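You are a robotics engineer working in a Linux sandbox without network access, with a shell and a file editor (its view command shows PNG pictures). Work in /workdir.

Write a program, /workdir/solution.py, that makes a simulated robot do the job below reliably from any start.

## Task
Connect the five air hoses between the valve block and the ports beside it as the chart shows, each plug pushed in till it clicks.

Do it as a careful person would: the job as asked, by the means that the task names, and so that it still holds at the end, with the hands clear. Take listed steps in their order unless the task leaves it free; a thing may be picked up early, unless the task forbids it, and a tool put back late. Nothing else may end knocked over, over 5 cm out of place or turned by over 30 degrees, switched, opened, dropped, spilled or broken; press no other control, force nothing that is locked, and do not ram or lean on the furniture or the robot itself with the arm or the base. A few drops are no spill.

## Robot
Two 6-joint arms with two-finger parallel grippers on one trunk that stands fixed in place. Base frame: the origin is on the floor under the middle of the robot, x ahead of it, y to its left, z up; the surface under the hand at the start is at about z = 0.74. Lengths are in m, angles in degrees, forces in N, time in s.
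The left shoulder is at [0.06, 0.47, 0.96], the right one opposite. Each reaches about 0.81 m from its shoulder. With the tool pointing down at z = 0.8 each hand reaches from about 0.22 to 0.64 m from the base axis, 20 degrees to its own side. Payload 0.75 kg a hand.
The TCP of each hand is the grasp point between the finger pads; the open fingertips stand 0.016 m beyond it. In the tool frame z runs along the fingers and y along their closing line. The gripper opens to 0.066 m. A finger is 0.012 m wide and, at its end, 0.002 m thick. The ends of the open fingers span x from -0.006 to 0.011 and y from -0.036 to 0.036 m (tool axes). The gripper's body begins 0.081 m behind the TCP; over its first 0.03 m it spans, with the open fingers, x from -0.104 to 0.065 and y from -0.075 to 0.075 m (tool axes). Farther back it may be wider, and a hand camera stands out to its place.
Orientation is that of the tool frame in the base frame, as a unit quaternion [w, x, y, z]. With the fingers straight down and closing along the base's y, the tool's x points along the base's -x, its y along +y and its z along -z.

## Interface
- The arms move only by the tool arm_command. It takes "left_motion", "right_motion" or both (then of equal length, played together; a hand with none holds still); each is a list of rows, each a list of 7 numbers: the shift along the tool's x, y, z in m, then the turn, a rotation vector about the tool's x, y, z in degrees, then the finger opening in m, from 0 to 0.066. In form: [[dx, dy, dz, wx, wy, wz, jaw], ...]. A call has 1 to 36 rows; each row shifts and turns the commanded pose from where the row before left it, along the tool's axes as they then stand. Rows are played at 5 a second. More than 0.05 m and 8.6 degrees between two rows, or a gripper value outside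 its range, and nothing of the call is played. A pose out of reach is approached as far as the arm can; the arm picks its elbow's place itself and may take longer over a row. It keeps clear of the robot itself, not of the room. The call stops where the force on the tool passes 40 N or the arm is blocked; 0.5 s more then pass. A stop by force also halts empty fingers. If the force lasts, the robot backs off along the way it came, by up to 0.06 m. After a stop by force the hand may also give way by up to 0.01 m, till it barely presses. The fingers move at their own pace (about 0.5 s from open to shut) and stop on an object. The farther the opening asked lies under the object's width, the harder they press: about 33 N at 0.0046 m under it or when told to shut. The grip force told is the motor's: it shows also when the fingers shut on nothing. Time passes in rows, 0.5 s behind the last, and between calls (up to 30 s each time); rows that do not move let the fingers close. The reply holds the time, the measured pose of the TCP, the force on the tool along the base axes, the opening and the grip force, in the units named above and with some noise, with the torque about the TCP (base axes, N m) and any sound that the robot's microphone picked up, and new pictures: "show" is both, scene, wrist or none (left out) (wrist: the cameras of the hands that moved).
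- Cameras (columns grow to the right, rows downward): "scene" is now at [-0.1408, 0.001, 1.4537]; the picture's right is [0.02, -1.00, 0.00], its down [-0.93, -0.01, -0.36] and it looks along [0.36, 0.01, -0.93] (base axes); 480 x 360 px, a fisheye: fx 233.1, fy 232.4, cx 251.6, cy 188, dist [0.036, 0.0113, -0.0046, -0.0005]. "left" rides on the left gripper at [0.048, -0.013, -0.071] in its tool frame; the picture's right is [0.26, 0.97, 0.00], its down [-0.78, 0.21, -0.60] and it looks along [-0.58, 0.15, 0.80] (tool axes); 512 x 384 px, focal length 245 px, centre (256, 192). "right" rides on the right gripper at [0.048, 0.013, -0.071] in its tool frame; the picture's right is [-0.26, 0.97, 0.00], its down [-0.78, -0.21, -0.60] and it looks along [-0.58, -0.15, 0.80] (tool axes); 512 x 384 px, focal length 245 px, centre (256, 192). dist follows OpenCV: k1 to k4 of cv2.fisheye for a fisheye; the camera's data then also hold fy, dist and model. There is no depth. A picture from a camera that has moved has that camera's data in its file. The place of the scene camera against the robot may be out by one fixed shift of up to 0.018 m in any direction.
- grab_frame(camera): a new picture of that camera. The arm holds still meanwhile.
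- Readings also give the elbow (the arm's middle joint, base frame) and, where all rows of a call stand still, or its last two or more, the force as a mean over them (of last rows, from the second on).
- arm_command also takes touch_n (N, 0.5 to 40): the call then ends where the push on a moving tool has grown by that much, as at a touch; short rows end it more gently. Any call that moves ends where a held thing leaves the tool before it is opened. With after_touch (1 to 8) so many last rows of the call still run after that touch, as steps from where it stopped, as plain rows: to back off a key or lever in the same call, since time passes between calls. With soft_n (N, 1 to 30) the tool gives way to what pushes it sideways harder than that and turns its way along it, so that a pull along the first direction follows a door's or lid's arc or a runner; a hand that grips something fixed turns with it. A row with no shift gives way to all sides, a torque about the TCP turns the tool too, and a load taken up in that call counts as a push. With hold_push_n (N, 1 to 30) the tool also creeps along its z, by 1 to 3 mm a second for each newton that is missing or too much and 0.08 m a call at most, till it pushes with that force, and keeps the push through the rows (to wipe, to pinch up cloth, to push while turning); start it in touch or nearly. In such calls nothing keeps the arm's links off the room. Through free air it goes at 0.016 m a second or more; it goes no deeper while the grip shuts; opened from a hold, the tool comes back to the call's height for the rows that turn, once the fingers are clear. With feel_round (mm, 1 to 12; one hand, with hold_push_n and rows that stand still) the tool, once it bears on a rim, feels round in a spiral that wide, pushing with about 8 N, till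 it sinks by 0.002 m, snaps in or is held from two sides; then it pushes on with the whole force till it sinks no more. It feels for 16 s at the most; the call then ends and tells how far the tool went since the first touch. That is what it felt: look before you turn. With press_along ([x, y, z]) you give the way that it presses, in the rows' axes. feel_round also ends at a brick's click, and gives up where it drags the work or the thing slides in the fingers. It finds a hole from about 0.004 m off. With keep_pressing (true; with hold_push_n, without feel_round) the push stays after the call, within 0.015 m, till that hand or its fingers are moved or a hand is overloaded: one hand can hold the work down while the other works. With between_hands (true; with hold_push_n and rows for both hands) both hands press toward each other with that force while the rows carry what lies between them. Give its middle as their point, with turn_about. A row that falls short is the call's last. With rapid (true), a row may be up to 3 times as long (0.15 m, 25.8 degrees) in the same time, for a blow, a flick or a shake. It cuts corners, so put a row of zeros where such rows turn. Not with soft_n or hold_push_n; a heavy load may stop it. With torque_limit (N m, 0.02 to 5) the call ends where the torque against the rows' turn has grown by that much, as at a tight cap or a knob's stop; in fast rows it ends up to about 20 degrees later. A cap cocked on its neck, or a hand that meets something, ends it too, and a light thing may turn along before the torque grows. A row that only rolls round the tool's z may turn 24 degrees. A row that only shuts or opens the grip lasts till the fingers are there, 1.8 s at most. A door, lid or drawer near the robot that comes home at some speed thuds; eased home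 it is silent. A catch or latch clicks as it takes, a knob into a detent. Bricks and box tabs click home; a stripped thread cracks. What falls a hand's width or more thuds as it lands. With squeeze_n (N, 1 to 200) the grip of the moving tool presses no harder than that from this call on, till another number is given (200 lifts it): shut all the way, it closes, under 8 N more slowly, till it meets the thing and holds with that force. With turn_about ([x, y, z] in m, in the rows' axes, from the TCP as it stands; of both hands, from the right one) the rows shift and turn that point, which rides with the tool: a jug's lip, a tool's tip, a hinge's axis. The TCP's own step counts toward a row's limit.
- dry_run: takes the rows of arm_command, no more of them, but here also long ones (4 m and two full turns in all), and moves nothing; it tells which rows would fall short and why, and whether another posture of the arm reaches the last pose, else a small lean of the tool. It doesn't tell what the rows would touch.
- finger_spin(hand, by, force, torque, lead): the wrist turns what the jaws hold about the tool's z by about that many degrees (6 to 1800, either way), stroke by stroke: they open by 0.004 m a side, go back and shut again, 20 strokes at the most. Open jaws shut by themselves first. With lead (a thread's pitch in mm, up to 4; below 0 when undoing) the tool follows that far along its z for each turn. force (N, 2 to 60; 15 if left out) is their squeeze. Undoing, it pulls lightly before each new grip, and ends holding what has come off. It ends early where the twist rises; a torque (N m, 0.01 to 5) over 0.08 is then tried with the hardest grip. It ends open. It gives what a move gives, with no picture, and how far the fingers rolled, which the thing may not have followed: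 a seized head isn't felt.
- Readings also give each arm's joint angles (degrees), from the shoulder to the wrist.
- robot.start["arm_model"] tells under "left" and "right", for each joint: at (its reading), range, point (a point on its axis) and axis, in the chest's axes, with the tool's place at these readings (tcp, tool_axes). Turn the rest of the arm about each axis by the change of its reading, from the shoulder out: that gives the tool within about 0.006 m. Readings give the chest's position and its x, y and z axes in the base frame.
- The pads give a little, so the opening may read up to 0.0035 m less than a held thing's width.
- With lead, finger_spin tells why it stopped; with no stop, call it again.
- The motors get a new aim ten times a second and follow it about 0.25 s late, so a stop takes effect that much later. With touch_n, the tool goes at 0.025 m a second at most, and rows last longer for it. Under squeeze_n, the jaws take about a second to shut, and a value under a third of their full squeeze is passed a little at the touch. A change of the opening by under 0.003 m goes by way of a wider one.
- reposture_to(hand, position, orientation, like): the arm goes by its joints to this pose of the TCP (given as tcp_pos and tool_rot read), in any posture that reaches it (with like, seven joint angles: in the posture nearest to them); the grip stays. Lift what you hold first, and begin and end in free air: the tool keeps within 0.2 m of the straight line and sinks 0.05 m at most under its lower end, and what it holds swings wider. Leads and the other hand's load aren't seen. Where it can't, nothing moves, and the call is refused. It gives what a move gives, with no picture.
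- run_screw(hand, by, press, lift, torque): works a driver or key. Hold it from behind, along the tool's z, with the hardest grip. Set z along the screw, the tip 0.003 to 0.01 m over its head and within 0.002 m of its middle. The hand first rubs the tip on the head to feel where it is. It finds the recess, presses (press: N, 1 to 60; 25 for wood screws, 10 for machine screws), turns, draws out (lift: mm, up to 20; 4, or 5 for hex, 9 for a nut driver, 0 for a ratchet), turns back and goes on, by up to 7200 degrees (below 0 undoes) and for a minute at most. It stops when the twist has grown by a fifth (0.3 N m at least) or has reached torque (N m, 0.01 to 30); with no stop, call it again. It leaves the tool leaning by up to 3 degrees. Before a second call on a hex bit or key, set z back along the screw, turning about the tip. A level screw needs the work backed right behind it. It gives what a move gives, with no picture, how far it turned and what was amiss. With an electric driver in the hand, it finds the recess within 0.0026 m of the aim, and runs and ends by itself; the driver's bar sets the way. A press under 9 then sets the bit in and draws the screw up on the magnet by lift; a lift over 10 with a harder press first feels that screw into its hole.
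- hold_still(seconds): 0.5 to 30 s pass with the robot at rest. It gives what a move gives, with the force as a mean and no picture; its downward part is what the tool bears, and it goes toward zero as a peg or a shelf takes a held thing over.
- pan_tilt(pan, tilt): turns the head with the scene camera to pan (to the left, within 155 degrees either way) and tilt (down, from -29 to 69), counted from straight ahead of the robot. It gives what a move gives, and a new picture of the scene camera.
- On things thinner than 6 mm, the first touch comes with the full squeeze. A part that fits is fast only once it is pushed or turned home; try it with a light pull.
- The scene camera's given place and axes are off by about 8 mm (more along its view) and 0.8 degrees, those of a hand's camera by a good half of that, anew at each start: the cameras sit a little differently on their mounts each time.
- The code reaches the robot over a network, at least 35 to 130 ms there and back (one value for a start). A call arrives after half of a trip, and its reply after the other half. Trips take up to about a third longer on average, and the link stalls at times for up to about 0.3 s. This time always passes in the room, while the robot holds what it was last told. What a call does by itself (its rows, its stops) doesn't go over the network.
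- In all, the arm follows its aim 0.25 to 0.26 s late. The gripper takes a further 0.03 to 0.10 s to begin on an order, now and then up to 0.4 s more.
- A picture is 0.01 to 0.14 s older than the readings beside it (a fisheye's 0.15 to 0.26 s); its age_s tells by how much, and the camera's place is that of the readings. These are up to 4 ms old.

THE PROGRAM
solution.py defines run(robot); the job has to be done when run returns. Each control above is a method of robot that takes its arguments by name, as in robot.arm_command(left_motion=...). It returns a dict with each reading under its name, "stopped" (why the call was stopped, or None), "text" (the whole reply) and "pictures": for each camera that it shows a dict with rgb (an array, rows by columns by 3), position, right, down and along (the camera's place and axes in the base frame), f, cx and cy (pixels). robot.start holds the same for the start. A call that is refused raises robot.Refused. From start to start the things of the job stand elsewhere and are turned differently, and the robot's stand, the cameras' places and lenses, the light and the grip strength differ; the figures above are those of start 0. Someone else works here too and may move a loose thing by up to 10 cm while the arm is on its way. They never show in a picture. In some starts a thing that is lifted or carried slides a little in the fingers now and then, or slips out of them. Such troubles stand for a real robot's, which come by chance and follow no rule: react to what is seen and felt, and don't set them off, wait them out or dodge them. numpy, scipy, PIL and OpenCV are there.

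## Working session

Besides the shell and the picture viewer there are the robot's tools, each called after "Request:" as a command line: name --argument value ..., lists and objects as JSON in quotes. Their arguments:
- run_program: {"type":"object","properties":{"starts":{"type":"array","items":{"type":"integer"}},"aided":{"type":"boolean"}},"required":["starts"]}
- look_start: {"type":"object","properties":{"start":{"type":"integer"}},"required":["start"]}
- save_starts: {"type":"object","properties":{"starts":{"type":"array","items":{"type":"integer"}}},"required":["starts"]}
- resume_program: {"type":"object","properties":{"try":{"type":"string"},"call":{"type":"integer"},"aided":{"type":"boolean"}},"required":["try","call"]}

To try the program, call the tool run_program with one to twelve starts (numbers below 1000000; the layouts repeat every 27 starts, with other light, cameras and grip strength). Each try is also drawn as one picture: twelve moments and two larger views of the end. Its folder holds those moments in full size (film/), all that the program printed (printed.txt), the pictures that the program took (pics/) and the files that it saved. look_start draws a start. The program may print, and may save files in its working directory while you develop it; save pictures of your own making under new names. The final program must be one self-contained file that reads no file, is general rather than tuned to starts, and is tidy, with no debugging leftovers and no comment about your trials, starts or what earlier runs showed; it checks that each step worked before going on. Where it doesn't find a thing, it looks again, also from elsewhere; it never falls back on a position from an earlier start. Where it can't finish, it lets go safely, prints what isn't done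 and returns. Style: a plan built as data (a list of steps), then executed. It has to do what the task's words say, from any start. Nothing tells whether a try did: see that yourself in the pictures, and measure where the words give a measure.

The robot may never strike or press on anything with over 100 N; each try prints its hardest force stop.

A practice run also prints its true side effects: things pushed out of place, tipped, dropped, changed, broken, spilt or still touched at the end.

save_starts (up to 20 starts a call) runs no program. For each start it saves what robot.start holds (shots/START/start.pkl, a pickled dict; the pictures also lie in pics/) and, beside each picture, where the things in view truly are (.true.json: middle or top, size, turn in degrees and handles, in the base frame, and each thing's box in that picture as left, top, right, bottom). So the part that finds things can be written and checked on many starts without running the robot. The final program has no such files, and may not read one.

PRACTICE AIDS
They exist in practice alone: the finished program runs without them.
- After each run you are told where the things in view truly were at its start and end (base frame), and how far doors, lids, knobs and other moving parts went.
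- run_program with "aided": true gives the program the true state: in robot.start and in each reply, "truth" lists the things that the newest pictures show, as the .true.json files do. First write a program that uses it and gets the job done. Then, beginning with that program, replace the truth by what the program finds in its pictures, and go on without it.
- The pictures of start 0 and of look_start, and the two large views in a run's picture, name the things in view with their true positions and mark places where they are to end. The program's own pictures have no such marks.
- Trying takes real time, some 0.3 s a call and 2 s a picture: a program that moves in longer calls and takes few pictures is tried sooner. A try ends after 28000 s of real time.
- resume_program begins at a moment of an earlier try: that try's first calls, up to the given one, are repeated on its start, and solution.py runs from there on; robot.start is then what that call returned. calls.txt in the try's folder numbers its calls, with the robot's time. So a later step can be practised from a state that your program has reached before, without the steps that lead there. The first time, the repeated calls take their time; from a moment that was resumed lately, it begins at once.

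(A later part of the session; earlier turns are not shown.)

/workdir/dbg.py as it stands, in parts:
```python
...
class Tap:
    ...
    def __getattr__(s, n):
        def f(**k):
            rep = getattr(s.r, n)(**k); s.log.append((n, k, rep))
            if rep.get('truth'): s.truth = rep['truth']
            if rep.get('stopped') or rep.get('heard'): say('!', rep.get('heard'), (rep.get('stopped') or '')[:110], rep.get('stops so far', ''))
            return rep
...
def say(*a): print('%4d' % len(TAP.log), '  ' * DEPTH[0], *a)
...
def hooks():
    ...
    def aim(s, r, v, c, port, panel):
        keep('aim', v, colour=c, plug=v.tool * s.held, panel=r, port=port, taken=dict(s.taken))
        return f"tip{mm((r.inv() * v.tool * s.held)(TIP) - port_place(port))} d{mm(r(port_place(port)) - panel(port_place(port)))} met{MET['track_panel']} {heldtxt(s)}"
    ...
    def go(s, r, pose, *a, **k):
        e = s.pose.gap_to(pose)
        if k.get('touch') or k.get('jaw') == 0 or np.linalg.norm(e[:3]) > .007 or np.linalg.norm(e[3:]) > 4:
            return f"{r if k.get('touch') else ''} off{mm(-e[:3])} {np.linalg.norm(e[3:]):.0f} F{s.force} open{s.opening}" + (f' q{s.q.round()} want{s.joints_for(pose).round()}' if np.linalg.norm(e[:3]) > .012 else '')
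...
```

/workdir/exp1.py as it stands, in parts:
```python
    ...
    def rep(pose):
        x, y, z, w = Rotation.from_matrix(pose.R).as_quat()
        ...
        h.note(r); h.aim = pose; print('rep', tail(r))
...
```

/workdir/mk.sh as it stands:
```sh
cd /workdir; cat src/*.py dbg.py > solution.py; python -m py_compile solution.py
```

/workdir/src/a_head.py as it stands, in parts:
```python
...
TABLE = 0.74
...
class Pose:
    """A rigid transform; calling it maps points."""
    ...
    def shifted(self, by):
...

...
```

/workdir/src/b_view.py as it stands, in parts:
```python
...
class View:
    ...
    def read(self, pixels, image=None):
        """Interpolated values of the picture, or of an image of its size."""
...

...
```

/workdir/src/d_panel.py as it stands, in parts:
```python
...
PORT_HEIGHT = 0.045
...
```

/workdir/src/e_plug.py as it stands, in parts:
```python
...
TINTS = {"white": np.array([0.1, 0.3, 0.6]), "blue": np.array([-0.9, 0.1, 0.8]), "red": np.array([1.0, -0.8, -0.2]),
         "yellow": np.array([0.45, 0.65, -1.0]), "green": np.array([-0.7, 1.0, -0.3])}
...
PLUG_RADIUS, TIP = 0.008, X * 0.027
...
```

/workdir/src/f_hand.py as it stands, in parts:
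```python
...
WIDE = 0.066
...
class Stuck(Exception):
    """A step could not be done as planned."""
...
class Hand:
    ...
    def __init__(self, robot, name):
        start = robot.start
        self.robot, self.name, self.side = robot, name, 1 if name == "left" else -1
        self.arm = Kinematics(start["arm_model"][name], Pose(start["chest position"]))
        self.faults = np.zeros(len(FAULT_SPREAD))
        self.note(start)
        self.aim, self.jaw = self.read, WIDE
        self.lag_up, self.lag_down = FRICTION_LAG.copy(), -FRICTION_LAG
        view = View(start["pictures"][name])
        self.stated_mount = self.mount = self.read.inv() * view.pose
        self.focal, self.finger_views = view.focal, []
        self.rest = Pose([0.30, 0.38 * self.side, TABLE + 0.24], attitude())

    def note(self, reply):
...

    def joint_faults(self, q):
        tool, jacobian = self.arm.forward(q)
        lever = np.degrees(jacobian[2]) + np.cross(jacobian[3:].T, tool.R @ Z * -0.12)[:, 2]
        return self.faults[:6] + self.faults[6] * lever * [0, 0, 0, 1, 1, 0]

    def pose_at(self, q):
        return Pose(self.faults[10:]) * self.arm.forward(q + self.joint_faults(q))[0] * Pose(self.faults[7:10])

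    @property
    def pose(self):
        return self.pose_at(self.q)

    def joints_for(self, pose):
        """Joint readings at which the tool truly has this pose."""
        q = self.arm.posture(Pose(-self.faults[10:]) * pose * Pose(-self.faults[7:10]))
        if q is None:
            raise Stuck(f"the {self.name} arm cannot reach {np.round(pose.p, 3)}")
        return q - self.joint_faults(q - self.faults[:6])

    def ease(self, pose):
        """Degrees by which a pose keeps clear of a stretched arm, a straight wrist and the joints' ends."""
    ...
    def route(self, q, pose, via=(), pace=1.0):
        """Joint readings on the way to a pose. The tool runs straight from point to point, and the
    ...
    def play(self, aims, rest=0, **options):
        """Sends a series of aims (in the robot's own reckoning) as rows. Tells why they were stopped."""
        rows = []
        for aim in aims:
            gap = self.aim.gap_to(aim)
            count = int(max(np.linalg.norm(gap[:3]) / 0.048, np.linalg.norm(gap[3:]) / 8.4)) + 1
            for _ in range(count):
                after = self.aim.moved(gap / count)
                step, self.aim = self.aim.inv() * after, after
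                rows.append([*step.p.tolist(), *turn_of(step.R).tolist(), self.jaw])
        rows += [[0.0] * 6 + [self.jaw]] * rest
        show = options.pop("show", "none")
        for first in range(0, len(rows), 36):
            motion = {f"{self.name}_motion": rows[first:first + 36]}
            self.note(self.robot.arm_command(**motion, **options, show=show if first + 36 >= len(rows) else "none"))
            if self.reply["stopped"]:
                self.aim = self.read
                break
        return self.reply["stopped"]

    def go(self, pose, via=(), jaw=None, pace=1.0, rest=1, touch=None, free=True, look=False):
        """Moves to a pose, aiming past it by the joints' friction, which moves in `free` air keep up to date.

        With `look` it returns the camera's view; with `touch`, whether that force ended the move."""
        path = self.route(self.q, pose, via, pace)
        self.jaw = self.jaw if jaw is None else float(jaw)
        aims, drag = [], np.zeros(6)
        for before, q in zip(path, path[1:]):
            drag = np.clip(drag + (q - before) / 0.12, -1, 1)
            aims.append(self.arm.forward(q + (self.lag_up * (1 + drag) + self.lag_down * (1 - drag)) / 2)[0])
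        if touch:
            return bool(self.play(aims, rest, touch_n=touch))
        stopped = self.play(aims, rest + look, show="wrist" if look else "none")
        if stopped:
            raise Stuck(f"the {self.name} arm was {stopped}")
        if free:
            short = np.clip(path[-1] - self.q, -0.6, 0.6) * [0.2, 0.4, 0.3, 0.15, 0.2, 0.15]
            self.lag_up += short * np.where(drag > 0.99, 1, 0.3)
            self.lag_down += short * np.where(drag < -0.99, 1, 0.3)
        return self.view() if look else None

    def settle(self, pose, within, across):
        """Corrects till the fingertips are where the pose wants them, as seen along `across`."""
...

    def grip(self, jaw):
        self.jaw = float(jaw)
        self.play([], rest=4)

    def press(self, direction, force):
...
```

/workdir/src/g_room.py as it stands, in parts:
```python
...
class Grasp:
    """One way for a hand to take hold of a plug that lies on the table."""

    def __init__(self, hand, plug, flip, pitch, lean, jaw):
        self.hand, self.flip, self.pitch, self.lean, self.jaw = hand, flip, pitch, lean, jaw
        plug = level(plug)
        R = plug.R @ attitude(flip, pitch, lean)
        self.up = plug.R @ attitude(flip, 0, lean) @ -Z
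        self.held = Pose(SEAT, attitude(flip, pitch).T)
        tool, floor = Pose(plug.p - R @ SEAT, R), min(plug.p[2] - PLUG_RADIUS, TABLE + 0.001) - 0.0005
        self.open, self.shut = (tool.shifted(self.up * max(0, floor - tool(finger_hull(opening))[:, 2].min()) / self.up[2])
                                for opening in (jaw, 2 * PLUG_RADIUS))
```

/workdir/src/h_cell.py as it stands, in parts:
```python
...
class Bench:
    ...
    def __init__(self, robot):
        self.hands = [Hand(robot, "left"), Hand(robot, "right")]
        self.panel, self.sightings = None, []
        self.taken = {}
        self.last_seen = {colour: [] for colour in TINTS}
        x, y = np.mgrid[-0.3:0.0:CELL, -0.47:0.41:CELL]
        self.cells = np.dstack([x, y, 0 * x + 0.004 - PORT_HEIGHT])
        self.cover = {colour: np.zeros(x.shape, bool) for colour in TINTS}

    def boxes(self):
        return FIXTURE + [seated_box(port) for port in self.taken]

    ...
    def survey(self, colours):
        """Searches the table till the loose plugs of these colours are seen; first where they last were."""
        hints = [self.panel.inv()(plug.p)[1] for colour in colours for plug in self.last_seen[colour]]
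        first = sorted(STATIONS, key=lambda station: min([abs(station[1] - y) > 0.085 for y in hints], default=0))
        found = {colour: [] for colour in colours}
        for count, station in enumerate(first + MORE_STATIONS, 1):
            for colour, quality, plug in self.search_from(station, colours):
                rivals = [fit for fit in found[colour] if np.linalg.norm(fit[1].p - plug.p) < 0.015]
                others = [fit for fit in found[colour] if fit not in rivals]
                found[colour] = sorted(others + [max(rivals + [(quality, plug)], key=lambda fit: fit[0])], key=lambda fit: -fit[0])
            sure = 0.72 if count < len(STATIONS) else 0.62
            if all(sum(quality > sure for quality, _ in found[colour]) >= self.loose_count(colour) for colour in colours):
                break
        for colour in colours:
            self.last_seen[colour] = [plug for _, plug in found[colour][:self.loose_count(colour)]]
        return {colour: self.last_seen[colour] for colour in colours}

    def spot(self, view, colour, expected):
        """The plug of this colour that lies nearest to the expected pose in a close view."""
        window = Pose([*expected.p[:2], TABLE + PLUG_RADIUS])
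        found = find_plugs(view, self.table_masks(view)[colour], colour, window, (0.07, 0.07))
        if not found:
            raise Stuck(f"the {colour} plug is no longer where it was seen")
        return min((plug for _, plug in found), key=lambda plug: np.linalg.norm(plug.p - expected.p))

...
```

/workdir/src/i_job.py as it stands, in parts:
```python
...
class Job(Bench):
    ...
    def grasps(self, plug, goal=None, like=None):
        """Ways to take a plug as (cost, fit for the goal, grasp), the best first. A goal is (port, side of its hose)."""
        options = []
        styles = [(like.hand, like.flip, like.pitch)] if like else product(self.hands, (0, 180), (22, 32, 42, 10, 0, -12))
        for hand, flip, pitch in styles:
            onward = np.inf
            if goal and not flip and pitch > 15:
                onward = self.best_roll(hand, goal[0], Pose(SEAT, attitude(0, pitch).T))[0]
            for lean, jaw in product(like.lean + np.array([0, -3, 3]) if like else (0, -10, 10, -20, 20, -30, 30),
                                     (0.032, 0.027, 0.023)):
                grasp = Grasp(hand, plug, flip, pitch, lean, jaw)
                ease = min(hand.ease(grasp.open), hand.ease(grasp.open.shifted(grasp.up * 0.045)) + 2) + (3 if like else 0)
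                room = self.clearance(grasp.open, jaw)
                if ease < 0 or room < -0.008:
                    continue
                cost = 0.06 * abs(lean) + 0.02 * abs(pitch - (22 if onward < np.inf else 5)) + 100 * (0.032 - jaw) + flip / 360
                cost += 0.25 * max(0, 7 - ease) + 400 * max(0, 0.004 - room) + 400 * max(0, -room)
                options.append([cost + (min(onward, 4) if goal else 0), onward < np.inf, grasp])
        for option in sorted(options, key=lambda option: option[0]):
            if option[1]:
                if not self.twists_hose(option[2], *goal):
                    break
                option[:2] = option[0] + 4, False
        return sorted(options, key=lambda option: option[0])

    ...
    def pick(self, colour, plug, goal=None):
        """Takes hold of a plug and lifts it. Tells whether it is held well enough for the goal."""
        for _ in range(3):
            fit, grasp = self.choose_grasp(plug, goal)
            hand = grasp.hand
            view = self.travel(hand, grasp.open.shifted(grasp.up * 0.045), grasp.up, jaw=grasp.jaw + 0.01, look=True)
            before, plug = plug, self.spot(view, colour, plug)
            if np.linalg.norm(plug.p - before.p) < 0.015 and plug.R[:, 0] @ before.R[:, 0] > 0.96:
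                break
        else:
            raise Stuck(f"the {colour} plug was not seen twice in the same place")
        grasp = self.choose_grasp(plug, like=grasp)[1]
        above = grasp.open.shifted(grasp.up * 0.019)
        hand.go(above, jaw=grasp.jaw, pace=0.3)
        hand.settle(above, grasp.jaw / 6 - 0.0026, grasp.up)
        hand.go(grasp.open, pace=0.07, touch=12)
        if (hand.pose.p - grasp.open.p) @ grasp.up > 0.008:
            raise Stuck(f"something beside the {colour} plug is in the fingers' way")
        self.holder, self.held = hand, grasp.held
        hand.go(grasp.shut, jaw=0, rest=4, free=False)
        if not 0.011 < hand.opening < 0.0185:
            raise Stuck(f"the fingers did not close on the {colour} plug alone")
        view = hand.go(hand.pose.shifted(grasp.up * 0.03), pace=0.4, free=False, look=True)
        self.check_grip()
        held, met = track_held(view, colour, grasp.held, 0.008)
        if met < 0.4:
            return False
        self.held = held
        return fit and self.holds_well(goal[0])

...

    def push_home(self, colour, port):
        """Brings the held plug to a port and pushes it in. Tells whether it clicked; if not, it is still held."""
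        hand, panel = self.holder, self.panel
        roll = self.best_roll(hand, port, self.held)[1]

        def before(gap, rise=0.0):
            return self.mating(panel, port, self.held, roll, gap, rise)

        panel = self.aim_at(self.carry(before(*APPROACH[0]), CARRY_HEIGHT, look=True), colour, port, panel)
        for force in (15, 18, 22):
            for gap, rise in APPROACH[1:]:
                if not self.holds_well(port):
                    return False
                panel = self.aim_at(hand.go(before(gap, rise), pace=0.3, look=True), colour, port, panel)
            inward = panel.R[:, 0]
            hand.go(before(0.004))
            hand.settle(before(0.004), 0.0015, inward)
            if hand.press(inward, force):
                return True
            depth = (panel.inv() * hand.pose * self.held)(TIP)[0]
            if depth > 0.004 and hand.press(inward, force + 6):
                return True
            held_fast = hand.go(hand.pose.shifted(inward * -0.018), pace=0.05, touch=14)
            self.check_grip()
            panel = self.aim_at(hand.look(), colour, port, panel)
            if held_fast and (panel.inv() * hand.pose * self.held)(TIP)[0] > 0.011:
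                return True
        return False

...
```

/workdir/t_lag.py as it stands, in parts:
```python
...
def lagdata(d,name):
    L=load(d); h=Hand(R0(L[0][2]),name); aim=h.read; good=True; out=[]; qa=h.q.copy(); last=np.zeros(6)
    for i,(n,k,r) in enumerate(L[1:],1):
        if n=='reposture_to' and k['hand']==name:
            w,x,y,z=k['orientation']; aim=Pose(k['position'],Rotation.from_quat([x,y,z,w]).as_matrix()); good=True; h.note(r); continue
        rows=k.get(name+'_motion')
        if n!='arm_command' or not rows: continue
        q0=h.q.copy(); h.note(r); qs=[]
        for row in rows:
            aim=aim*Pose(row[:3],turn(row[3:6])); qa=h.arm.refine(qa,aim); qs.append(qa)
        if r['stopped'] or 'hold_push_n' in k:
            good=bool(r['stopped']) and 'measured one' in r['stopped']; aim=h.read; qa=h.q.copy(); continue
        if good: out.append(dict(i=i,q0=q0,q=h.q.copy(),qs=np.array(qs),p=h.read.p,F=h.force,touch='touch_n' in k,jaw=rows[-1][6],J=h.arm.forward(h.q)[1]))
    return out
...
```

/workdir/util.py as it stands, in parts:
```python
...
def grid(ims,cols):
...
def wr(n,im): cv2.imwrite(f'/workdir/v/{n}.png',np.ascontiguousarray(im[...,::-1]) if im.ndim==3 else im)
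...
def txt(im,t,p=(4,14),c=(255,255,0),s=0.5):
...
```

View /workdir/v/a.png

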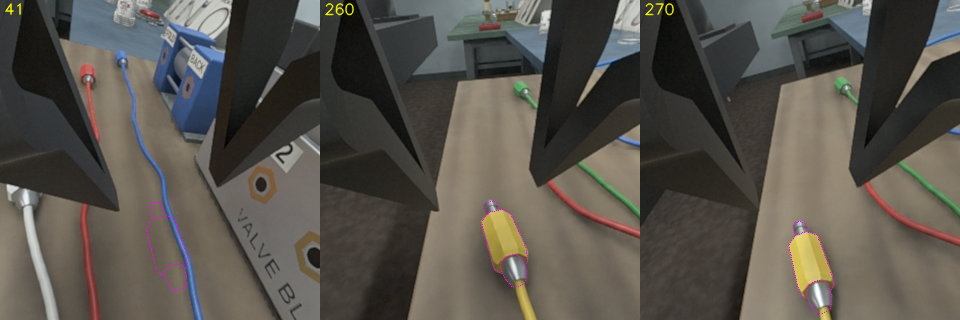

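```bash
cd /workdir && cat > ed.py <<'E'
def sub(p,*pairs):
    p='/workdir/'+p; s=open(p).read()
    for a,b in zip(pairs[::2],pairs[1::2]):
        assert s.count(a)==1,(p,s.count(a),a)
        s=s.replace(a,b)
    open(p,'w').write(s)
def between(p,a,b,new):
    p='/workdir/'+p; s=open(p).read(); assert s.count(a)==1,(p,s.count(a),a); i=s.index(a); j=s.index(b,i+1) if b else len(s)
    open(p,'w').write(s[:i]+new+s[j:])
E
python - <<'E'
from ed import *
sub('src/f_hand.py',
'''        self.aim, self.jaw = self.read, WIDE
''','''        self.aim, self.adrift, self.jaw = self.read, True, WIDE
''',
'''                self.aim = self.read
                break
        return self.reply["stopped"]
''','''                self.adrift = True
                break
        return self.reply["stopped"]

    def anchor(self):
        """Sets the robot's aim, which a stop or a push leaves unknown, to where the tool is."""
        self.aim, self.adrift = self.read, False
        x, y, z, w = Rotation.from_matrix(self.read.R).as_quat()
        try:
            self.note(self.robot.reposture_to(hand=self.name, position=self.read.p.tolist(), orientation=[w, x, y, z],
                                              like=list(self.reply[f"{self.name}_joint angles"])))
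        except self.robot.Refused:
            self.adrift = True
''',
'''        path = self.route(self.q, pose, via, pace)
        self.jaw =''','''        if self.adrift:
            self.anchor()
        path = self.route(self.q, pose, via, pace)
        self.jaw =''',
'''    def grip(self, jaw):
        self.jaw = float(jaw)
        self.play([], rest=4)
''','''    def grip(self, jaw, shift=0.0):
        """Opens or shuts the fingers; once more if a stop has halted them."""
        self.jaw = float(jaw)
        if self.play([self.aim.shifted(shift * share) for share in (0.0, 0.5, 1.0)], rest=2):
            self.play([], rest=4)
''',
'''        self.aim = self.read
        return any(''','''        self.adrift = True
        return any(''')
sub('src/g_room.py','def __init__(self, hand, plug, flip, pitch, lean, jaw):','def __init__(self, hand, plug, table, flip, pitch, lean, jaw):',
'min(plug.p[2] - PLUG_RADIUS, TABLE + 0.001) - 0.0005','min(plug.p[2] - PLUG_RADIUS, table + 0.001) - 0.0005')
sub('src/h_cell.py','''    def boxes(self):''','''    @property
    def table(self):
        return self.panel.p[2] - PORT_HEIGHT

    def boxes(self):''',
'window = Pose([*expected.p[:2], TABLE + PLUG_RADIUS])','window = Pose([*expected.p[:2], self.table + PLUG_RADIUS])',
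'''        if not found:
            raise Stuck(f"the {colour} plug is no longer''','''        if not found:
            self.phantoms[colour].append(expected.p)
            raise Stuck(f"the {colour} plug is no longer''',
'''        self.last_seen = {colour: [] for colour in TINTS}
''','''        self.last_seen = {colour: [] for colour in TINTS}
        self.phantoms = {colour: [] for colour in TINTS}
''',
'''                rivals = [fit for''','''                quality -= 0.1 * sum(np.linalg.norm(place - plug.p) < 0.015 for place in self.phantoms[colour])
                rivals = [fit for''')
sub('src/i_job.py','Grasp(hand, plug, flip','Grasp(hand, plug, self.table, flip',
'''        hand.go(grasp.open, pace=0.07, touch=12)
''','''        hand.go(grasp.open.shifted(grasp.up * -0.001), pace=0.07, touch=15)
''',
'''        hand.go(grasp.shut, jaw=0, rest=4, free=False)
''','''        hand.grip(0, grasp.shut.p - grasp.open.p)
''',
'''hand.pose.shifted(grasp.up * 0.03), pace=0.4''','''hand.pose.shifted(grasp.up * 0.035), pace=0.4''',
'for force in (15, 18, 22):','for force in (15, 15, 18, 20):',
'''            hand.go(before(0.004))
            hand.settle(before(0.004), 0.0015, inward)
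            if hand.press''','''            hand.go(before(0.004))
            hand.settle(before(0.004), 0.0015, inward)
            self.enter(before(-0.005), panel)
            if hand.press''',
'''    def push_home(''','''    def enter(self, inside, panel):
        """Eases the plug's tip into the mouth of a port, sliding it off the rim if it lands there."""
        hand, nudge = self.holder, np.zeros(3)
        for _ in range(4):
            hand.go(inside.shifted(panel.R @ nudge), pace=0.07, free=False)
            short = ((inside * self.held)(TIP) - (hand.pose * self.held)(TIP)) @ panel.R
            if short[0] < 0.0025:
                return
            nudge = np.clip(nudge + short * [0.15, 0.5, 0.5], -0.003, 0.003)

    def push_home(''')
sub('dbg.py',"if k.get('touch') or k.get('jaw') == 0 or","if k.get('touch') or k.get('pace') == 0.07 or",
'''            rep = getattr(s.r, n)(**k); s.log''','''            try: rep = getattr(s.r, n)(**k)
            except s.Refused as e:
                say('! refused', n, e); raise
            s.log''',
"(rep.get('stopped') or '')[:110], rep.get('stops so far', ''))","(rep.get('stopped') or '')[11:70], rep.get('stops so far', ''))")
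E
sh mk.sh
```

```text
(no output)
```

Request:
run_program --starts '[1,2,3,5,6,8]' --aided true

```text
start 1: the program ran to its end; ended at 1421 s after 497 calls; force stops 7, the hardest at 52 N; side effects: none; picture: runs/014_start1/film.png
truly, at the start (base frame, m): blue air hose middle [0.481, 0.16, 0.744]; blue hose plug middle [0.498, 0.391, 0.748], turned 178.0 degrees; blue hose plug middle [0.475, -0.071, 0.748], turned -170.0 degrees; white air hose middle [0.488, 0.087, 0.744]; white hose plug middle [0.487, 0.319, 0.748], turned 180.0 degrees; white hose plug middle [0.487, -0.145, 0.748], turned 179.0 degrees; red air hose middle [0.433, 0.063, 0.743]; red hose plug middle [0.414, 0.295, 0.748], turned -175.0 degrees; red hose plug middle [0.452, -0.169, 0.748], turned -175.0 degrees; green air hose middle [0.441, -0.063, 0.743]; green hose plug middle [0.43, 0.167, 0.752], turned -167.0 degrees; green hose plug middle [0.419, -0.295, 0.748], turned 173.0 degrees; yellow air hose middle [0.291, 0.174, 0.743]; yellow hose plug middle [0.291, 0.407, 0.748], turned 180.0 degrees; yellow hose plug middle [0.29, -0.059, 0.748], turned 180.0 degrees
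truly, at the end (base frame, m): blue air hose middle [0.457, 0.211, 0.775]; blue hose plug middle [0.499, 0.345, 0.785], turned 91.0 degrees; blue hose plug middle [0.499, 0.125, 0.785], turned -89.0 degrees; white air hose middle [0.454, 0.016, 0.787]; white hose plug middle [0.498, 0.169, 0.785], turned 92.0 degrees; white hose plug middle [0.499, -0.095, 0.785], turned -89.0 degrees; red air hose middle [0.439, 0.104, 0.782]; red hose plug middle [0.499, 0.08, 0.785], turned -89.0 degrees; green air hose middle [0.385, -0.092, 0.759]; green hose plug middle [0.499, -0.009, 0.785], turned 88.0 degrees; green hose plug middle [0.499, -0.16, 0.785], turned -90.0 degrees; yellow air hose middle [0.398, -0.111, 0.76]; yellow hose plug middle [0.498, 0.035, 0.784], turned 90.0 degrees; red-banded pack middle [0.307, -0.474, 0.765], turned 0.0 degrees; blue-banded pack middle [0.392, -0.474, 0.765], turned 0.0 degrees; yellow-banded pack middle [0.477, -0.474, 0.765], turned 0.0 degrees

start 2: the program ran to its end; ended at 1775 s after 596 calls; force stops 0; side effects: none; picture: runs/014_start2/film.png
truly, at the start (base frame, m): blue air hose middle [0.536, -0.12, 0.743]; blue hose plug middle [0.552, 0.112, 0.748], turned 176.0 degrees; blue hose plug middle [0.519, -0.353, 0.748], turned 176.0 degrees; white air hose middle [0.48, -0.129, 0.743]; white hose plug middle [0.476, 0.104, 0.748], turned -179.0 degrees; white hose plug middle [0.485, -0.362, 0.748], turned -179.0 degrees; red air hose middle [0.413, -0.046, 0.743]; red hose plug middle [0.417, 0.187, 0.748], turned 179.0 degrees; red hose plug middle [0.409, -0.279, 0.748], turned 179.0 degrees; green air hose middle [0.358, -0.244, 0.743]; green hose plug middle [0.387, -0.013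, 0.748], turned 173.0 degrees; green hose plug middle [0.329, -0.475, 0.748], turned 173.0 degrees; yellow air hose middle [0.332, -0.125, 0.743]; yellow hose plug middle [0.336, 0.108, 0.748], turned 179.0 degrees; yellow hose plug middle [0.328, -0.358, 0.748], turned 179.0 degrees; blue-banded pack middle [0.442, -0.674, 0.765], turned 0.0 degrees
truly, at the end (base frame, m): blue air hose middle [0.441, 0.018, 0.76]; blue hose plug middle [0.549, 0.145, 0.785], turned 90.0 degrees; blue hose plug middle [0.548, -0.075, 0.784], turned -91.0 degrees; white air hose middle [0.495, -0.123, 0.776]; white hose plug middle [0.548, -0.03, 0.785], turned 90.0 degrees; red air hose middle [0.432, -0.027, 0.762]; red hose plug middle [0.548, 0.055, 0.785], turned 89.0 degrees; green air hose middle [0.431, -0.286, 0.761]; green hose plug middle [0.549, -0.36, 0.785], turned -90.0 degrees; yellow air hose middle [0.444, -0.294, 0.76]; yellow hose plug middle [0.549, -0.165, 0.785], turned 90.0 degrees; yellow hose plug middle [0.549, -0.425, 0.785], turned -90.0 degrees; red-banded pack middle [0.357, -0.674, 0.765], turned 0.0 degrees; five-cup stack middle [0.57, 0.53, 0.773], turned -115.0 degrees; blue-banded pack middle [0.442, -0.674, 0.765], turned 0.0 degrees; yellow-banded pack middle [0.527, -0.674, 0.765], turned 0.0 degrees

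start 3: the program ran to its end; ended at 927 s after 329 calls; force stops 1, the hardest at 40 N; side effects: none; picture: runs/014_start3/film.png
truly, at the start (base frame, m): blue air hose middle [0.478, -0.03, 0.743]; blue hose plug middle [0.462, 0.203, 0.748], turned -176.0 degrees; blue hose plug middle [0.494, -0.262, 0.748], turned -176.0 degrees; white air hose middle [0.414, -0.007, 0.743]; white hose plug middle [0.419, 0.226, 0.748], turned 179.0 degrees; white hose plug middle [0.409, -0.24, 0.748], turned 179.0 degrees; red air hose middle [0.337, 0.046, 0.744]; red hose plug middle [0.339, 0.279, 0.748], turned -180.0 degrees; red hose plug middle [0.339, -0.186, 0.748], turned -172.0 degrees; green air hose middle [0.34, -0.059, 0.743]; green hose plug middle [0.308, 0.17, 0.748], turned -175.0 degrees; green hose plug middle [0.364, -0.289, 0.748], turned -179.0 degrees; yellow air hose middle [0.287, 0.02, 0.743]; yellow hose plug middle [0.294, 0.253, 0.748], turned 178.0 degrees; yellow hose plug middle [0.28, -0.213, 0.748], turned 178.0 degrees; air line chart middle [0.713, 0.069, 0.923], turned -100.0 degrees
truly, at the end (base frame, m): blue air hose middle [0.388, 0.133, 0.761]; blue hose plug middle [0.499, 0.025, 0.784], turned -90.0 degrees; white air hose middle [0.396, -0.061, 0.759]; white hose plug middle [0.498, 0.07, 0.785], turned 90.0 degrees; red air hose middle [0.382, 0.068, 0.762]; red hose plug middle [0.499, 0.155, 0.785], turned 89.0 degrees; red hose plug middle [0.498, -0.02, 0.785], turned -89.0 degrees; green air hose middle [0.381, -0.185, 0.761]; green hose plug middle [0.499, -0.11, 0.785], turned 89.0 degrees; green hose plug middle [0.499, -0.26, 0.785], turned -89.0 degrees; yellow air hose middle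 [0.394, -0.195, 0.76]; yellow hose plug middle [0.499, -0.065, 0.785], turned 90.0 degrees; yellow hose plug middle [0.499, -0.325, 0.785], turned -90.0 degrees; red-banded pack middle [0.307, -0.574, 0.765], turned 0.0 degrees; blue-banded pack middle [0.392, -0.574, 0.765], turned 0.0 degrees; yellow-banded pack middle [0.477, -0.574, 0.765], turned 0.0 degrees

start 5: the program ran to its end; ended at 954 s after 346 calls; force stops 1, the hardest at 40 N; side effects: none; picture: runs/014_start5/film.png
truly, at the start (base frame, m): blue air hose middle [0.467, -0.029, 0.744]; blue hose plug middle [0.476, 0.201, 0.748], turned 170.0 degrees; blue hose plug middle [0.441, -0.254, 0.748], turned 158.0 degrees; white air hose middle [0.422, -0.184, 0.743]; white hose plug middle [0.498, 0.035, 0.748], turned 162.0 degrees; white hose plug middle [0.359, -0.408, 0.748], turned 163.0 degrees; red air hose middle [0.389, 0.017, 0.743]; red hose plug middle [0.394, 0.25, 0.748], turned 179.0 degrees; red hose plug middle [0.383, -0.216, 0.748], turned 179.0 degrees; green air hose middle [0.356, -0.079, 0.743]; green hose plug middle [0.34, 0.153, 0.748], turned -176.0 degrees; green hose plug middle [0.371, -0.312, 0.748], turned -176.0 degrees; yellow air hose middle [0.278, 0.019, 0.743]; yellow hose plug middle [0.279, 0.252, 0.748], turned 180.0 degrees; yellow hose plug middle [0.278, -0.214, 0.748], turned 180.0 degrees; air line chart middle [0.713, -0.051, 0.923], turned -100.0 degrees
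truly, at the end (base frame, m): blue air hose middle [0.387, 0.08, 0.761]; blue hose plug middle [0.499, 0.194, 0.785], turned 92.0 degrees; blue hose plug middle [0.499, -0.025, 0.785], turned -90.0 degrees; white air hose middle [0.396, -0.116, 0.759]; white hose plug middle [0.499, 0.02, 0.785], turned 91.0 degrees; red air hose middle [0.382, 0.018, 0.761]; red hose plug middle [0.499, 0.105, 0.785], turned 90.0 degrees; red hose plug middle [0.499, -0.07, 0.785], turned -90.0 degrees; green air hose middle [0.382, -0.223, 0.76]; green hose plug middle [0.499, -0.16, 0.785], turned 90.0 degrees; green hose plug middle [0.499, -0.31, 0.785], turned -90.0 degrees; yellow air hose middle [0.429, -0.255, 0.782]; yellow hose plug middle [0.499, -0.115, 0.785], turned 90.0 degrees; yellow hose plug middle [0.499, -0.375, 0.785], turned -90.0 degrees; red-banded pack middle [0.307, -0.624, 0.765], turned 0.0 degrees; blue-banded pack middle [0.392, -0.624, 0.765], turned 0.0 degrees

start 6: the program ran to its end; ended at 872 s after 320 calls; force stops 0; side effects: none; picture: runs/014_start6/film.png
truly, at the start (base frame, m): blue air hose middle [0.429, 0.07, 0.743]; blue hose plug middle [0.417, 0.303, 0.748], turned -177.0 degrees; blue hose plug middle [0.442, -0.162, 0.748], turned -175.0 degrees; white air hose middle [0.432, -0.067, 0.744]; white hose plug middle [0.489, 0.157, 0.748], turned 168.0 degrees; white hose plug middle [0.328, -0.27, 0.748], turned 135.0 degrees; red air hose middle [0.359, -0.129, 0.743]; red hose plug middle [0.365, 0.104, 0.748], turned -179.0 degrees; red hose plug middle [0.351, -0.362, 0.748], turned 179.0 degrees; green air hose middle [0.359, -0.154, 0.744]; green hose plug middle [0.318, 0.069, 0.748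], turned 174.0 degrees; green hose plug middle [0.411, -0.377, 0.748], turned -178.0 degrees; yellow air hose middle [0.3, 0.077, 0.743]; yellow hose plug middle [0.305, 0.31, 0.748], turned 179.0 degrees; yellow hose plug middle [0.295, -0.156, 0.748], turned 179.0 degrees
truly, at the end (base frame, m): blue air hose middle [0.39, 0.137, 0.759]; blue hose plug middle [0.499, 0.025, 0.785], turned -91.0 degrees; white air hose middle [0.397, -0.065, 0.759]; white hose plug middle [0.499, 0.07, 0.785], turned 91.0 degrees; white hose plug middle [0.499, -0.195, 0.785], turned -85.0 degrees; red air hose middle [0.43, 0.001, 0.777]; red hose plug middle [0.499, 0.154, 0.785], turned 92.0 degrees; red hose plug middle [0.498, -0.021, 0.785], turned -88.0 degrees; green air hose middle [0.381, -0.184, 0.76]; green hose plug middle [0.499, -0.109, 0.785], turned 89.0 degrees; green hose plug middle [0.499, -0.26, 0.785], turned -90.0 degrees; yellow air hose middle [0.394, -0.194, 0.759]; yellow hose plug middle [0.499, -0.065, 0.785], turned 90.0 degrees; yellow hose plug middle [0.498, -0.325, 0.785], turned -90.0 degrees; red-banded pack middle [0.307, -0.574, 0.765], turned 0.0 degrees; blue-banded pack middle [0.392, -0.574, 0.765], turned 0.0 degrees

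start 8: the program ran to its end; ended at 1133 s after 404 calls; force stops 2, the hardest at 40 N; side effects: air red hose is still touched; picture: runs/014_start8/film.png
truly, at the start (base frame, m): blue air hose middle [0.456, 0.081, 0.743]; blue hose plug middle [0.461, 0.314, 0.748], turned 179.0 degrees; blue hose plug middle [0.45, -0.152, 0.748], turned 179.0 degrees; white air hose middle [0.468, -0.077, 0.743]; white hose plug middle [0.474, 0.156, 0.748], turned 178.0 degrees; white hose plug middle [0.462, -0.31, 0.748], turned 178.0 degrees; red air hose middle [0.398, 0.091, 0.743]; red hose plug middle [0.423, 0.323, 0.748], turned 174.0 degrees; red hose plug middle [0.372, -0.141, 0.748], turned 174.0 degrees; green air hose middle [0.419, -0.069, 0.743]; green hose plug middle [0.418, 0.164, 0.748], turned -180.0 degrees; green hose plug middle [0.421, -0.302, 0.748], turned -180.0 degrees; yellow air hose middle [0.303, -0.08, 0.743]; yellow hose plug middle [0.296, 0.153, 0.748], turned -178.0 degrees; yellow hose plug middle [0.31, -0.313, 0.748], turned -178.0 degrees
truly, at the end (base frame, m): blue air hose middle [0.402, 0.098, 0.765]; blue hose plug middle [0.498, 0.245, 0.785], turned 89.0 degrees; blue hose plug middle [0.497, 0.025, 0.785], turned -89.0 degrees; white air hose middle [0.439, -0.03, 0.779]; white hose plug middle [0.497, 0.07, 0.785], turned 90.0 degrees; white hose plug middle [0.499, -0.195, 0.785], turned -90.0 degrees; red air hose middle [0.423, 0.0, 0.821]; red hose plug middle [0.493, 0.153, 0.785], turned 94.0 degrees; green air hose middle [0.389, -0.192, 0.765]; green hose plug middle [0.499, -0.11, 0.785], turned -90.0 degrees; green hose plug middle [0.499, -0.26, 0.785], turned -90.0 degrees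; yellow air hose middle [0.399, -0.214, 0.769]; yellow hose plug middle [0.499, -0.325, 0.785], turned -90.0 degrees; air line chart middle [0.713, -0.078, 0.923], turned -103.0 degrees; five-cup stack middle [0.52, 0.63, 0.773], turned -115.0 degrees; stiff clear sleeve middle [0.64, 0.595, 0.819], turned -90.0 degrees
```

```bash
cd /workdir; cat > summ.sh <<'E'
for d in "$@"; do f=$d/out.txt; echo "== $d picks $(grep -c ' pick (' $f) setdowns $(grep -c 'set_down (' $f) presses $(grep -c 'press ->' $f) failed-press $(grep 'press -> False' $f | grep -c ' 1[5-9]\.[0-9]s') troubles $(grep -c trouble $f) $(tail -1 $f)"; grep -E "NOT|Error" $f; grep trouble $f | cut -c11-90 | sed 's/row [0-9]*/row/' | sort | uniq -c; done
E
sh summ.sh runs/014_*; python - <<'E'
import cv2,glob
print(cv2.imread('/workdir/runs/014_start1/film.png').shape, sorted(glob.glob('/workdir/runs/014_start1/film/*')))
E
```

```text
== runs/014_start1 picks 26 setdowns 6 presses 15 failed-press 3 troubles 13 real 1233 cpu 149
      1  a plug may still lie close before the blocks
      2  something beside the blue plug is in the fingers' way
      2  the blue plug is no longer where it was seen
      1  the green plug is no longer where it was seen
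      3  the left arm was stopped in row (left hand): the force on the tool passed it
      1  the left arm was stopped in row (left hand): the force on the tool passed its
      1  the left arm was stopped in row (left hand): the held thing left the tool; th
      1  the plug slipped out of the fingers
      1  the right arm was stopped in row (right hand): the held thing left the tool; 
== runs/014_start2 picks 28 setdowns 8 presses 15 failed-press 4 troubles 11 real 1494 cpu 159
      1  the blue hose is not connected
      9  the blue plug is no longer where it was seen
      1  the right arm was stopped in row (right hand): the arm was blocked; the comm
== runs/014_start3 picks 12 setdowns 2 presses 17 failed-press 4 troubles 0 real 800 cpu 78
== runs/014_start5 picks 14 setdowns 3 presses 15 failed-press 5 troubles 2 real 849 cpu 84
      1  the plug slipped out of the fingers
      1  the right arm was stopped in row (right hand): the held thing left the tool; 
== runs/014_start6 picks 13 setdowns 3 presses 12 failed-press 1 troubles 0 real 817 cpu 84
== runs/014_start8 picks 17 setdowns 6 presses 20 failed-press 7 troubles 3 real 1144 cpu 87
      1  the plug slipped out of the fingers
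      2  the right arm was stopped in row (right hand): the force on the tool passed i
(1000, 1280, 3) ['/workdir/runs/014_start1/film/00_0s.png', '/workdir/runs/014_start1/film/01_38s.png', '/workdir/runs/014_start1/film/02_98s.png', '/workdir/runs/014_start1/film/03_148s.png', '/workdir/runs/014_start1/film/04_214s.png', '/workdir/runs/014_start1/film/05_306s.png', '/workdir/runs/014_start1/film/06_488s.png', '/workdir/runs/014_start1/film/07_681s.png', '/workdir/runs/014_start1/film/08_845s.png', '/workdir/runs/014_start1/film/09_999s.png', '/workdir/runs/014_start1/film/10_1243s.png', '/workdir/runs/014_start1/film/11_1421s.png']
```

```bash
cd /workdir && cat > ends.py <<'E'
import cv2,sys,numpy as np
from util import *
ims=[]
for d in sys.argv[1:]:
    im=cv2.imread(d+'/film.png')[...,::-1]
    ims.append(txt(im[520:,:640].copy(),d[5:],(4,470)))
wr('a',grid(ims,2 if len(ims)<5 else 3))
E
grep -h -B7 "press -> False.* 1[5-9]\.[0-9]s" runs/014_start{3,5}/out.txt | cut -c1-130 | sed 's/open0.*//' | head -90
```

```text
  91    aim_at -> tip[-19.5   3.4   7. ] d[ 0.5 -0.5  0.4] met0.76 held[ 3.8 -0.1  7.2] p18 met0.61 
  92    aim_at -> tip[-7.2  2.6 -0.6] d[-0.  -0.3  0.1] met0.71 held[ 3.9 -0.1  7.1] p18 met0.65 
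  94    go ->  off[-6.1 -1.  -2.6] 1 F[-8.7  7.4  0.8] 
  95    go ->  off[-7.  -3.2 -3.2] 1 F[-10.9   7.   -0.7] 
  96    go ->  off[-7.8 -5.  -6.4] 1 F[-2.3 -1.8 -0.6] 
  97    go ->  off[-8.8 -4.8 -6.6] 1 F[-3.1  0.   1. ] 
  98    ! None row 6 (left hand): it sank and bears again, or is held from 
  98    press -> False tip[ 8.3 -1.2  3.9] 16.8s F[ 0.4 -0.5  2.9]
--
 214    aim_at -> tip[-57.7  -0.8  33.9] d[ 1.8 -1.1  0.7] met0.73 held[1.2 0.1 8.6] p20 met0.64 
 215    aim_at -> tip[-22.2  -1.1   6.7] d[0.5 0.5 0.4] met0.64 held[ 0.8 -0.1  9.1] p20 met0.63 
 216    aim_at -> tip[-8.1  0.5  0.3] d[ 0.1  0.3 -0.2] met0.62 held[ 0.8 -0.   9. ] p20 met0.59 
 218    go ->  off[-5.5  1.9 -3.2] 1 F[-12.7  -1.6   2.3] 
 219    go ->  off[-6.3  3.  -4.6] 1 F[-7.7 -1.1 -4.8] 
 220    go ->  off[-7.   3.8 -5. ] 1 F[-7.1  0.2 -4.2] 
 221    go ->  off[-7.8  4.7 -4.7] 1 F[-8.4  0.8 -3.3] 
 222    press -> False tip[3.2 1.7 0.3] 17.2s F[-14.7   3.    2.7]
--
 246    aim_at -> tip[-53.3   0.6  31.8] d[-0.7 -0.7  0.1] met0.74 held[ 2.  -0.1  7.7] p18 met0.59 
 247    aim_at -> tip[-23.5  -3.    6.5] d[ 1.1  0.4 -0.1] met0.72 held[ 2.3 -0.   7.3] p19 met0.66 
 248    aim_at -> tip[-8.7 -0.6 -0.1] d[ 1.1  0.1 -0.2] met0.7 held[ 2.3 -0.   7.2] p19 met0.66 
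 250    go ->  off[-6.1  2.3 -1.8] 0 F[-9.5 -7.   0.7] 
 251    go ->  off[-7.1  4.  -1.2] 1 F[-8.5 -6.8 -0.4] 
 252    go ->  off[-8.1  4.7 -3.5] 1 F[ 2.1  5.4 -1.2] 
 253    go ->  off[-8.8  6.4 -1.6] 1 F[-2.9  2.  -1.8] 
 254    press -> False tip[ 1.  11.5 11.3] 17.4s F[-18.2  -9.9  -1.3]
--
 286    aim_at -> tip[-57.7   0.6  31.7] d[ 2.4 -1.6  0.2] met0.75 held[2.2 0.1 8.4] p22 met0.66 
 287    aim_at -> tip[-23.4  -0.6   6.7] d[0.1 0.9 0.5] met0.76 held[2.  0.  8.7] p22 met0.6 
 288    aim_at -> tip[-8.1 -0.1 -0.2] d[ 0.4 -0.2  0.1] met0.81 held[ 1.8 -0.   9. ] p22 met0.63 
 290    go ->  off[-6.   2.5 -2.7] 1 F[-9.7 -2.3  2.4] 
 291    go ->  off[-7.   3.9 -3.6] 1 F[-7.4 -0.4 -2.5] 
 292    go ->  off[-7.9  5.1 -4.7] 1 F[-6.5 -1.4 -4.4] 
 293    go ->  off[-8.8  5.6 -4.6] 1 F[-8.1  0.  -4.6] 
 294    press -> False tip[ 6.9 -1.1 -1.7] 17.2s F[-9.1  3.6 -0.5]
--
  90    aim_at -> tip[-56.3  -3.8  26.1] d[0.6 0.  0.3] met0.8 held[2.9 0.2 8.5] p30 met0.62 
  91    aim_at -> tip[-20.5  -4.2   5.7] d[-0.1  0.2 -0.4] met0.75 held[2.9 0.2 8.4] p31 met0.58 
  92    aim_at -> tip[-7.5 -1.  -0.4] d[-0.2 -0.1 -0. ] met0.73 held[3.3 0.3 8. ] p30 met0.6 
  94    go ->  off[-6.7  3.2 -2.1] 1 F[-8.  -8.2  1.4] 
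  95    go ->  off[-7.7  3.2 -6.1] 1 F[ 1.7  4.1 -2.1] 
  96    go ->  off[-8.6  4.1 -8.2] 1 F[ 4.5  9.6 -2.3] 
  97    go ->  off[-9.7  6.  -5. ] 1 F[-1.8  1.8 -2.8] 
  98    press -> False tip[-0.4 11.6  6.1] 17.4s F[-10.4   5.7   2.1]
--
 178    aim_at -> tip[-20.9   2.7   7.4] d[ 0.1 -0.2  0.5] met0.82 held[ 4.9 -0.2  8.5] p20 met0.76 
 179    aim_at -> tip[-7.4 -0.2  0.7] d[ 0.1 -0.2 -0.1] met0.8 held[ 4.9 -0.1  8.4] p20 met0.73 
 181    go ->  off[-6.  -0.2 -2.9] 1 F[-8.5  5.9  1.3] 
 182    go ->  off[-6.8 -1.4 -4.2] 1 F[-8.4  3.8  0.6] 
 183    go ->  off[-7.8 -2.7 -4.8] 1 F[-6.4  3.2  0.6] 
 184    go ->  off[-8.8 -4.2 -4.5] 1 F[-5.8  0.9  0.4] 
 185    ! None row 6 (left hand): it sank and bears again, or is held from 
 185    press -> False tip[ 8.7 -0.2  3. ] 17.4s F[-3.8  2.4  1.9]
 186    press -> False tip[11.4 -2.   0.6] 17.3s F[-21.5   7.3  -2.3]
--
 302    aim_at -> tip[-55.4  -2.   28.1] d[ 0.1 -0.4  0. ] met0.73 held[4.3 0.2 7.8] p31 met0.65 
 303    aim_at -> tip[-22.5  -1.6   7.8] d[ 0.3  0.4 -0.1] met0.73 held[4.2 0.1 7.8] p31 met0.61 
 304    aim_at -> tip[-8.4 -1.8 -0.9] d[ 0.7 -0.1 -0.2] met0.72 held[4.1 0.2 7.8] p31 met0.6 
 306    go ->  off[-6.4  2.9 -2.9] 1 F[-11.6  -5.4   2.3] 
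 307    go ->  off[-7.3  4.7 -4.4] 1 F[-4.8 -0.7 -4.5] 
 308    go ->  off[-8.3  5.4 -6.2] 1 F[ 0.7  5.5 -4.3] 
 309    go ->  off[-9.2  5.2 -5.3] 1 F[-7.6 -0.9 -4.1] 
 310    press -> False tip[ 0.4  4.5 -5.4] 17.1s F[-11.6  -2.1   3.7]
--
 313    aim_at -> tip[-19.3   3.2  -6.3] d[-0.1  0.1  0.1] met0.77 held[4.4 0.  8. ] p26 met0.63 
 314    aim_at -> tip[-22.8   1.5   8.4] d[ 0.5 -0.2  0.2] met0.72 held[4.4 0.1 7.9] p26 met0.62 
 315    aim_at -> tip[-9.2  0.3  2.3] d[ 0.5 -0.4 -0.8] met0.73 held[4.5 0.1 7.7] p26 met0.56 
 317    go ->  off[-7.3  2.2 -3.1] 0 F[-10.5  -5.7   2.5] 
 318    go ->  off[-8.1  3.5 -3.7] 1 F[-7.3 -2.8 -2.3] 
 319    go ->  off[-9.   5.1 -4.4] 1 F[-6.6 -0.8 -3.1] 
 320    go ->  off[-10.    6.1  -4.3] 1 F[-8.  -1.1 -3.8] 
 321    press -> False tip[-0.2  5.2 -6. ] 17.2s F[-11.   -1.6   0.9]
```

View /workdir/runs/014_start8/film.png

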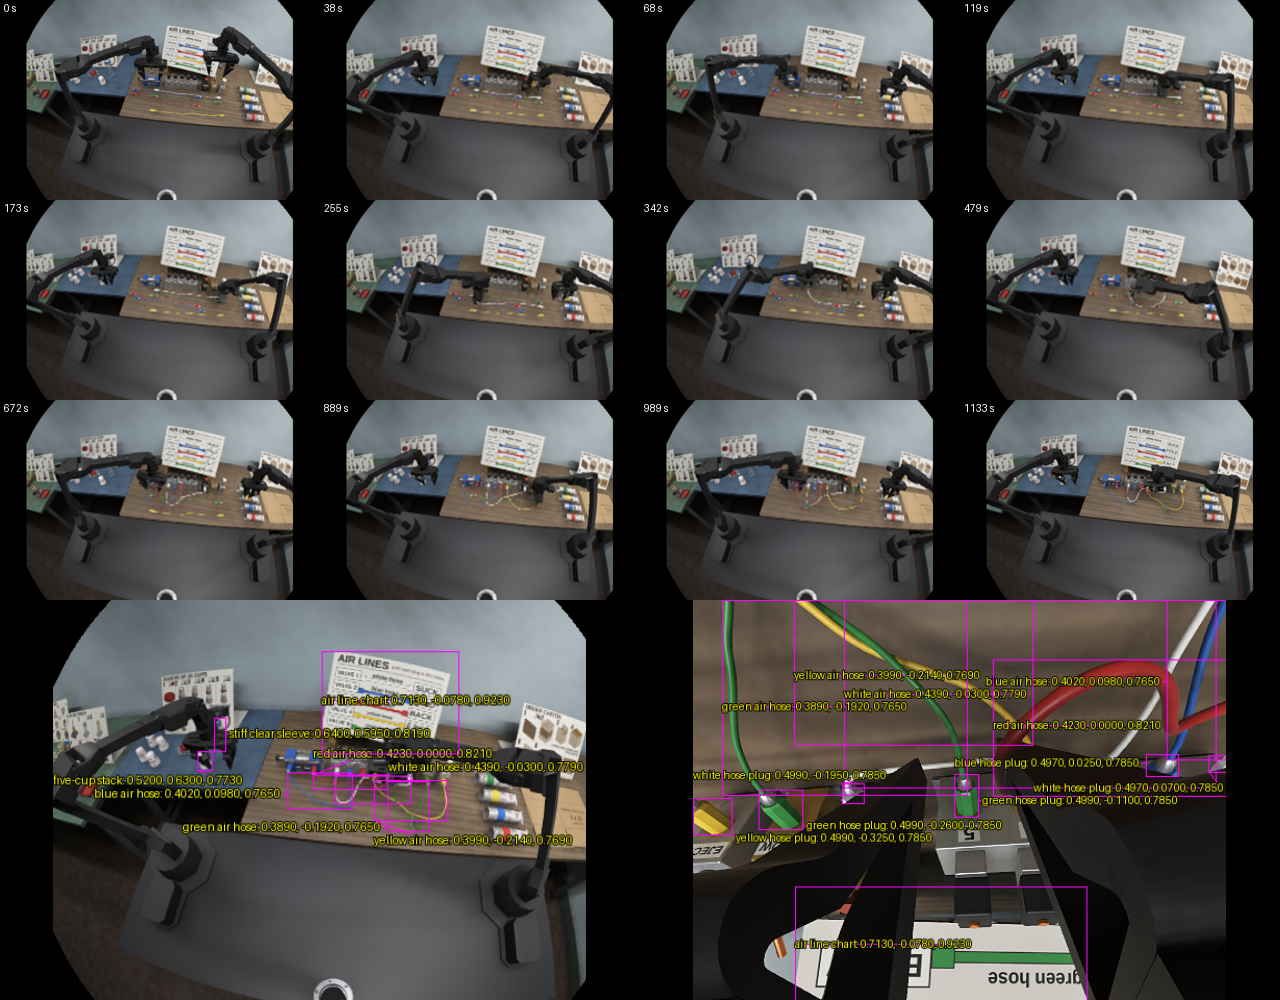

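```bash
cd /workdir && python - <<'E'
from ed import *
sub('t_lag.py',"F=h.force,","F=h.force,M=np.array(r[name+'_moment']),")
E
cat > t_k.py <<'E'
from t_lag import *
ims=[]
for d in ('014_start3','014_start5','014_start8'):
  for name in ('left','right'):
    D=lagdata(d,name)
    tau=np.array([-(np.degrees(x['J'][:3]).T@x['F']+x['J'][3:].T@x['M']) for x in D]); e=np.array([x['qs'][-1]-x['q'] for x in D])
    print(d,name,len(D),' '.join('%.3f%+.2f(%.2f|%.2f)'%(*np.polyfit(e[:,j],tau[:,j],1),np.corrcoef(e[:,j],tau[:,j])[0,1],e[:,j].std()) for j in range(6)))
    if d=='014_start5':
      for j in range(6):
        im=np.full((200,200,3),255,np.uint8); cv2.line(im,(0,100),(200,100),(0,0,0)); cv2.line(im,(100,0),(100,200),(0,0,0))
        for a,b in zip(e[:,j],tau[:,j]): cv2.circle(im,(int(100+a*40),int(100-b*(18 if j<3 else 45))),1,(255,0,0),-1)
        ims.append(txt(im,f'{name} j{j+1}',c=(0,0,0)))
wr('a',grid(ims,6))
E
python t_k.py; python t_lag.py 014_start3 014_start5
```

```text
014_start3 left 121 0.682+0.07(0.51|0.31) 0.470+0.34(0.38|0.69) 2.044+0.32(0.58|0.41) 0.185-0.05(0.33|0.32) 1.250-0.16(0.47|0.36) 0.006-0.00(0.07|0.41)
014_start3 right 173 0.930-0.01(0.60|0.34) 0.704+0.42(0.47|0.75) 2.182+0.40(0.76|0.56) 0.264-0.06(0.44|0.35) 0.633-0.34(0.24|0.39) 0.025-0.00(0.27|0.39)
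014_start5 left 100 0.687+0.00(0.49|0.27) 0.438+0.36(0.34|0.62) 2.051+0.29(0.64|0.42) 0.300-0.05(0.53|0.28) 1.255-0.31(0.45|0.34) 0.017-0.00(0.19|0.39)
014_start5 right 202 0.979+0.01(0.61|0.30) 0.669+0.40(0.45|0.76) 2.131+0.36(0.77|0.52) 0.170-0.06(0.31|0.33) 0.502-0.35(0.19|0.36) 0.023-0.01(0.22|0.37)
014_start8 left 113 0.757-0.01(0.54|0.30) 0.880+0.81(0.44|0.68) 1.594+0.41(0.55|0.47) 0.260-0.06(0.38|0.25) 0.862-0.15(0.39|0.44) 0.041-0.00(0.38|0.36)
014_start8 right 241 1.187+0.04(0.85|0.55) 0.681+0.61(0.54|0.85) 2.231+0.63(0.74|0.51) 0.315-0.05(0.56|0.36) 0.797-0.15(0.30|0.43) 0.048-0.00(0.38|0.35)
```

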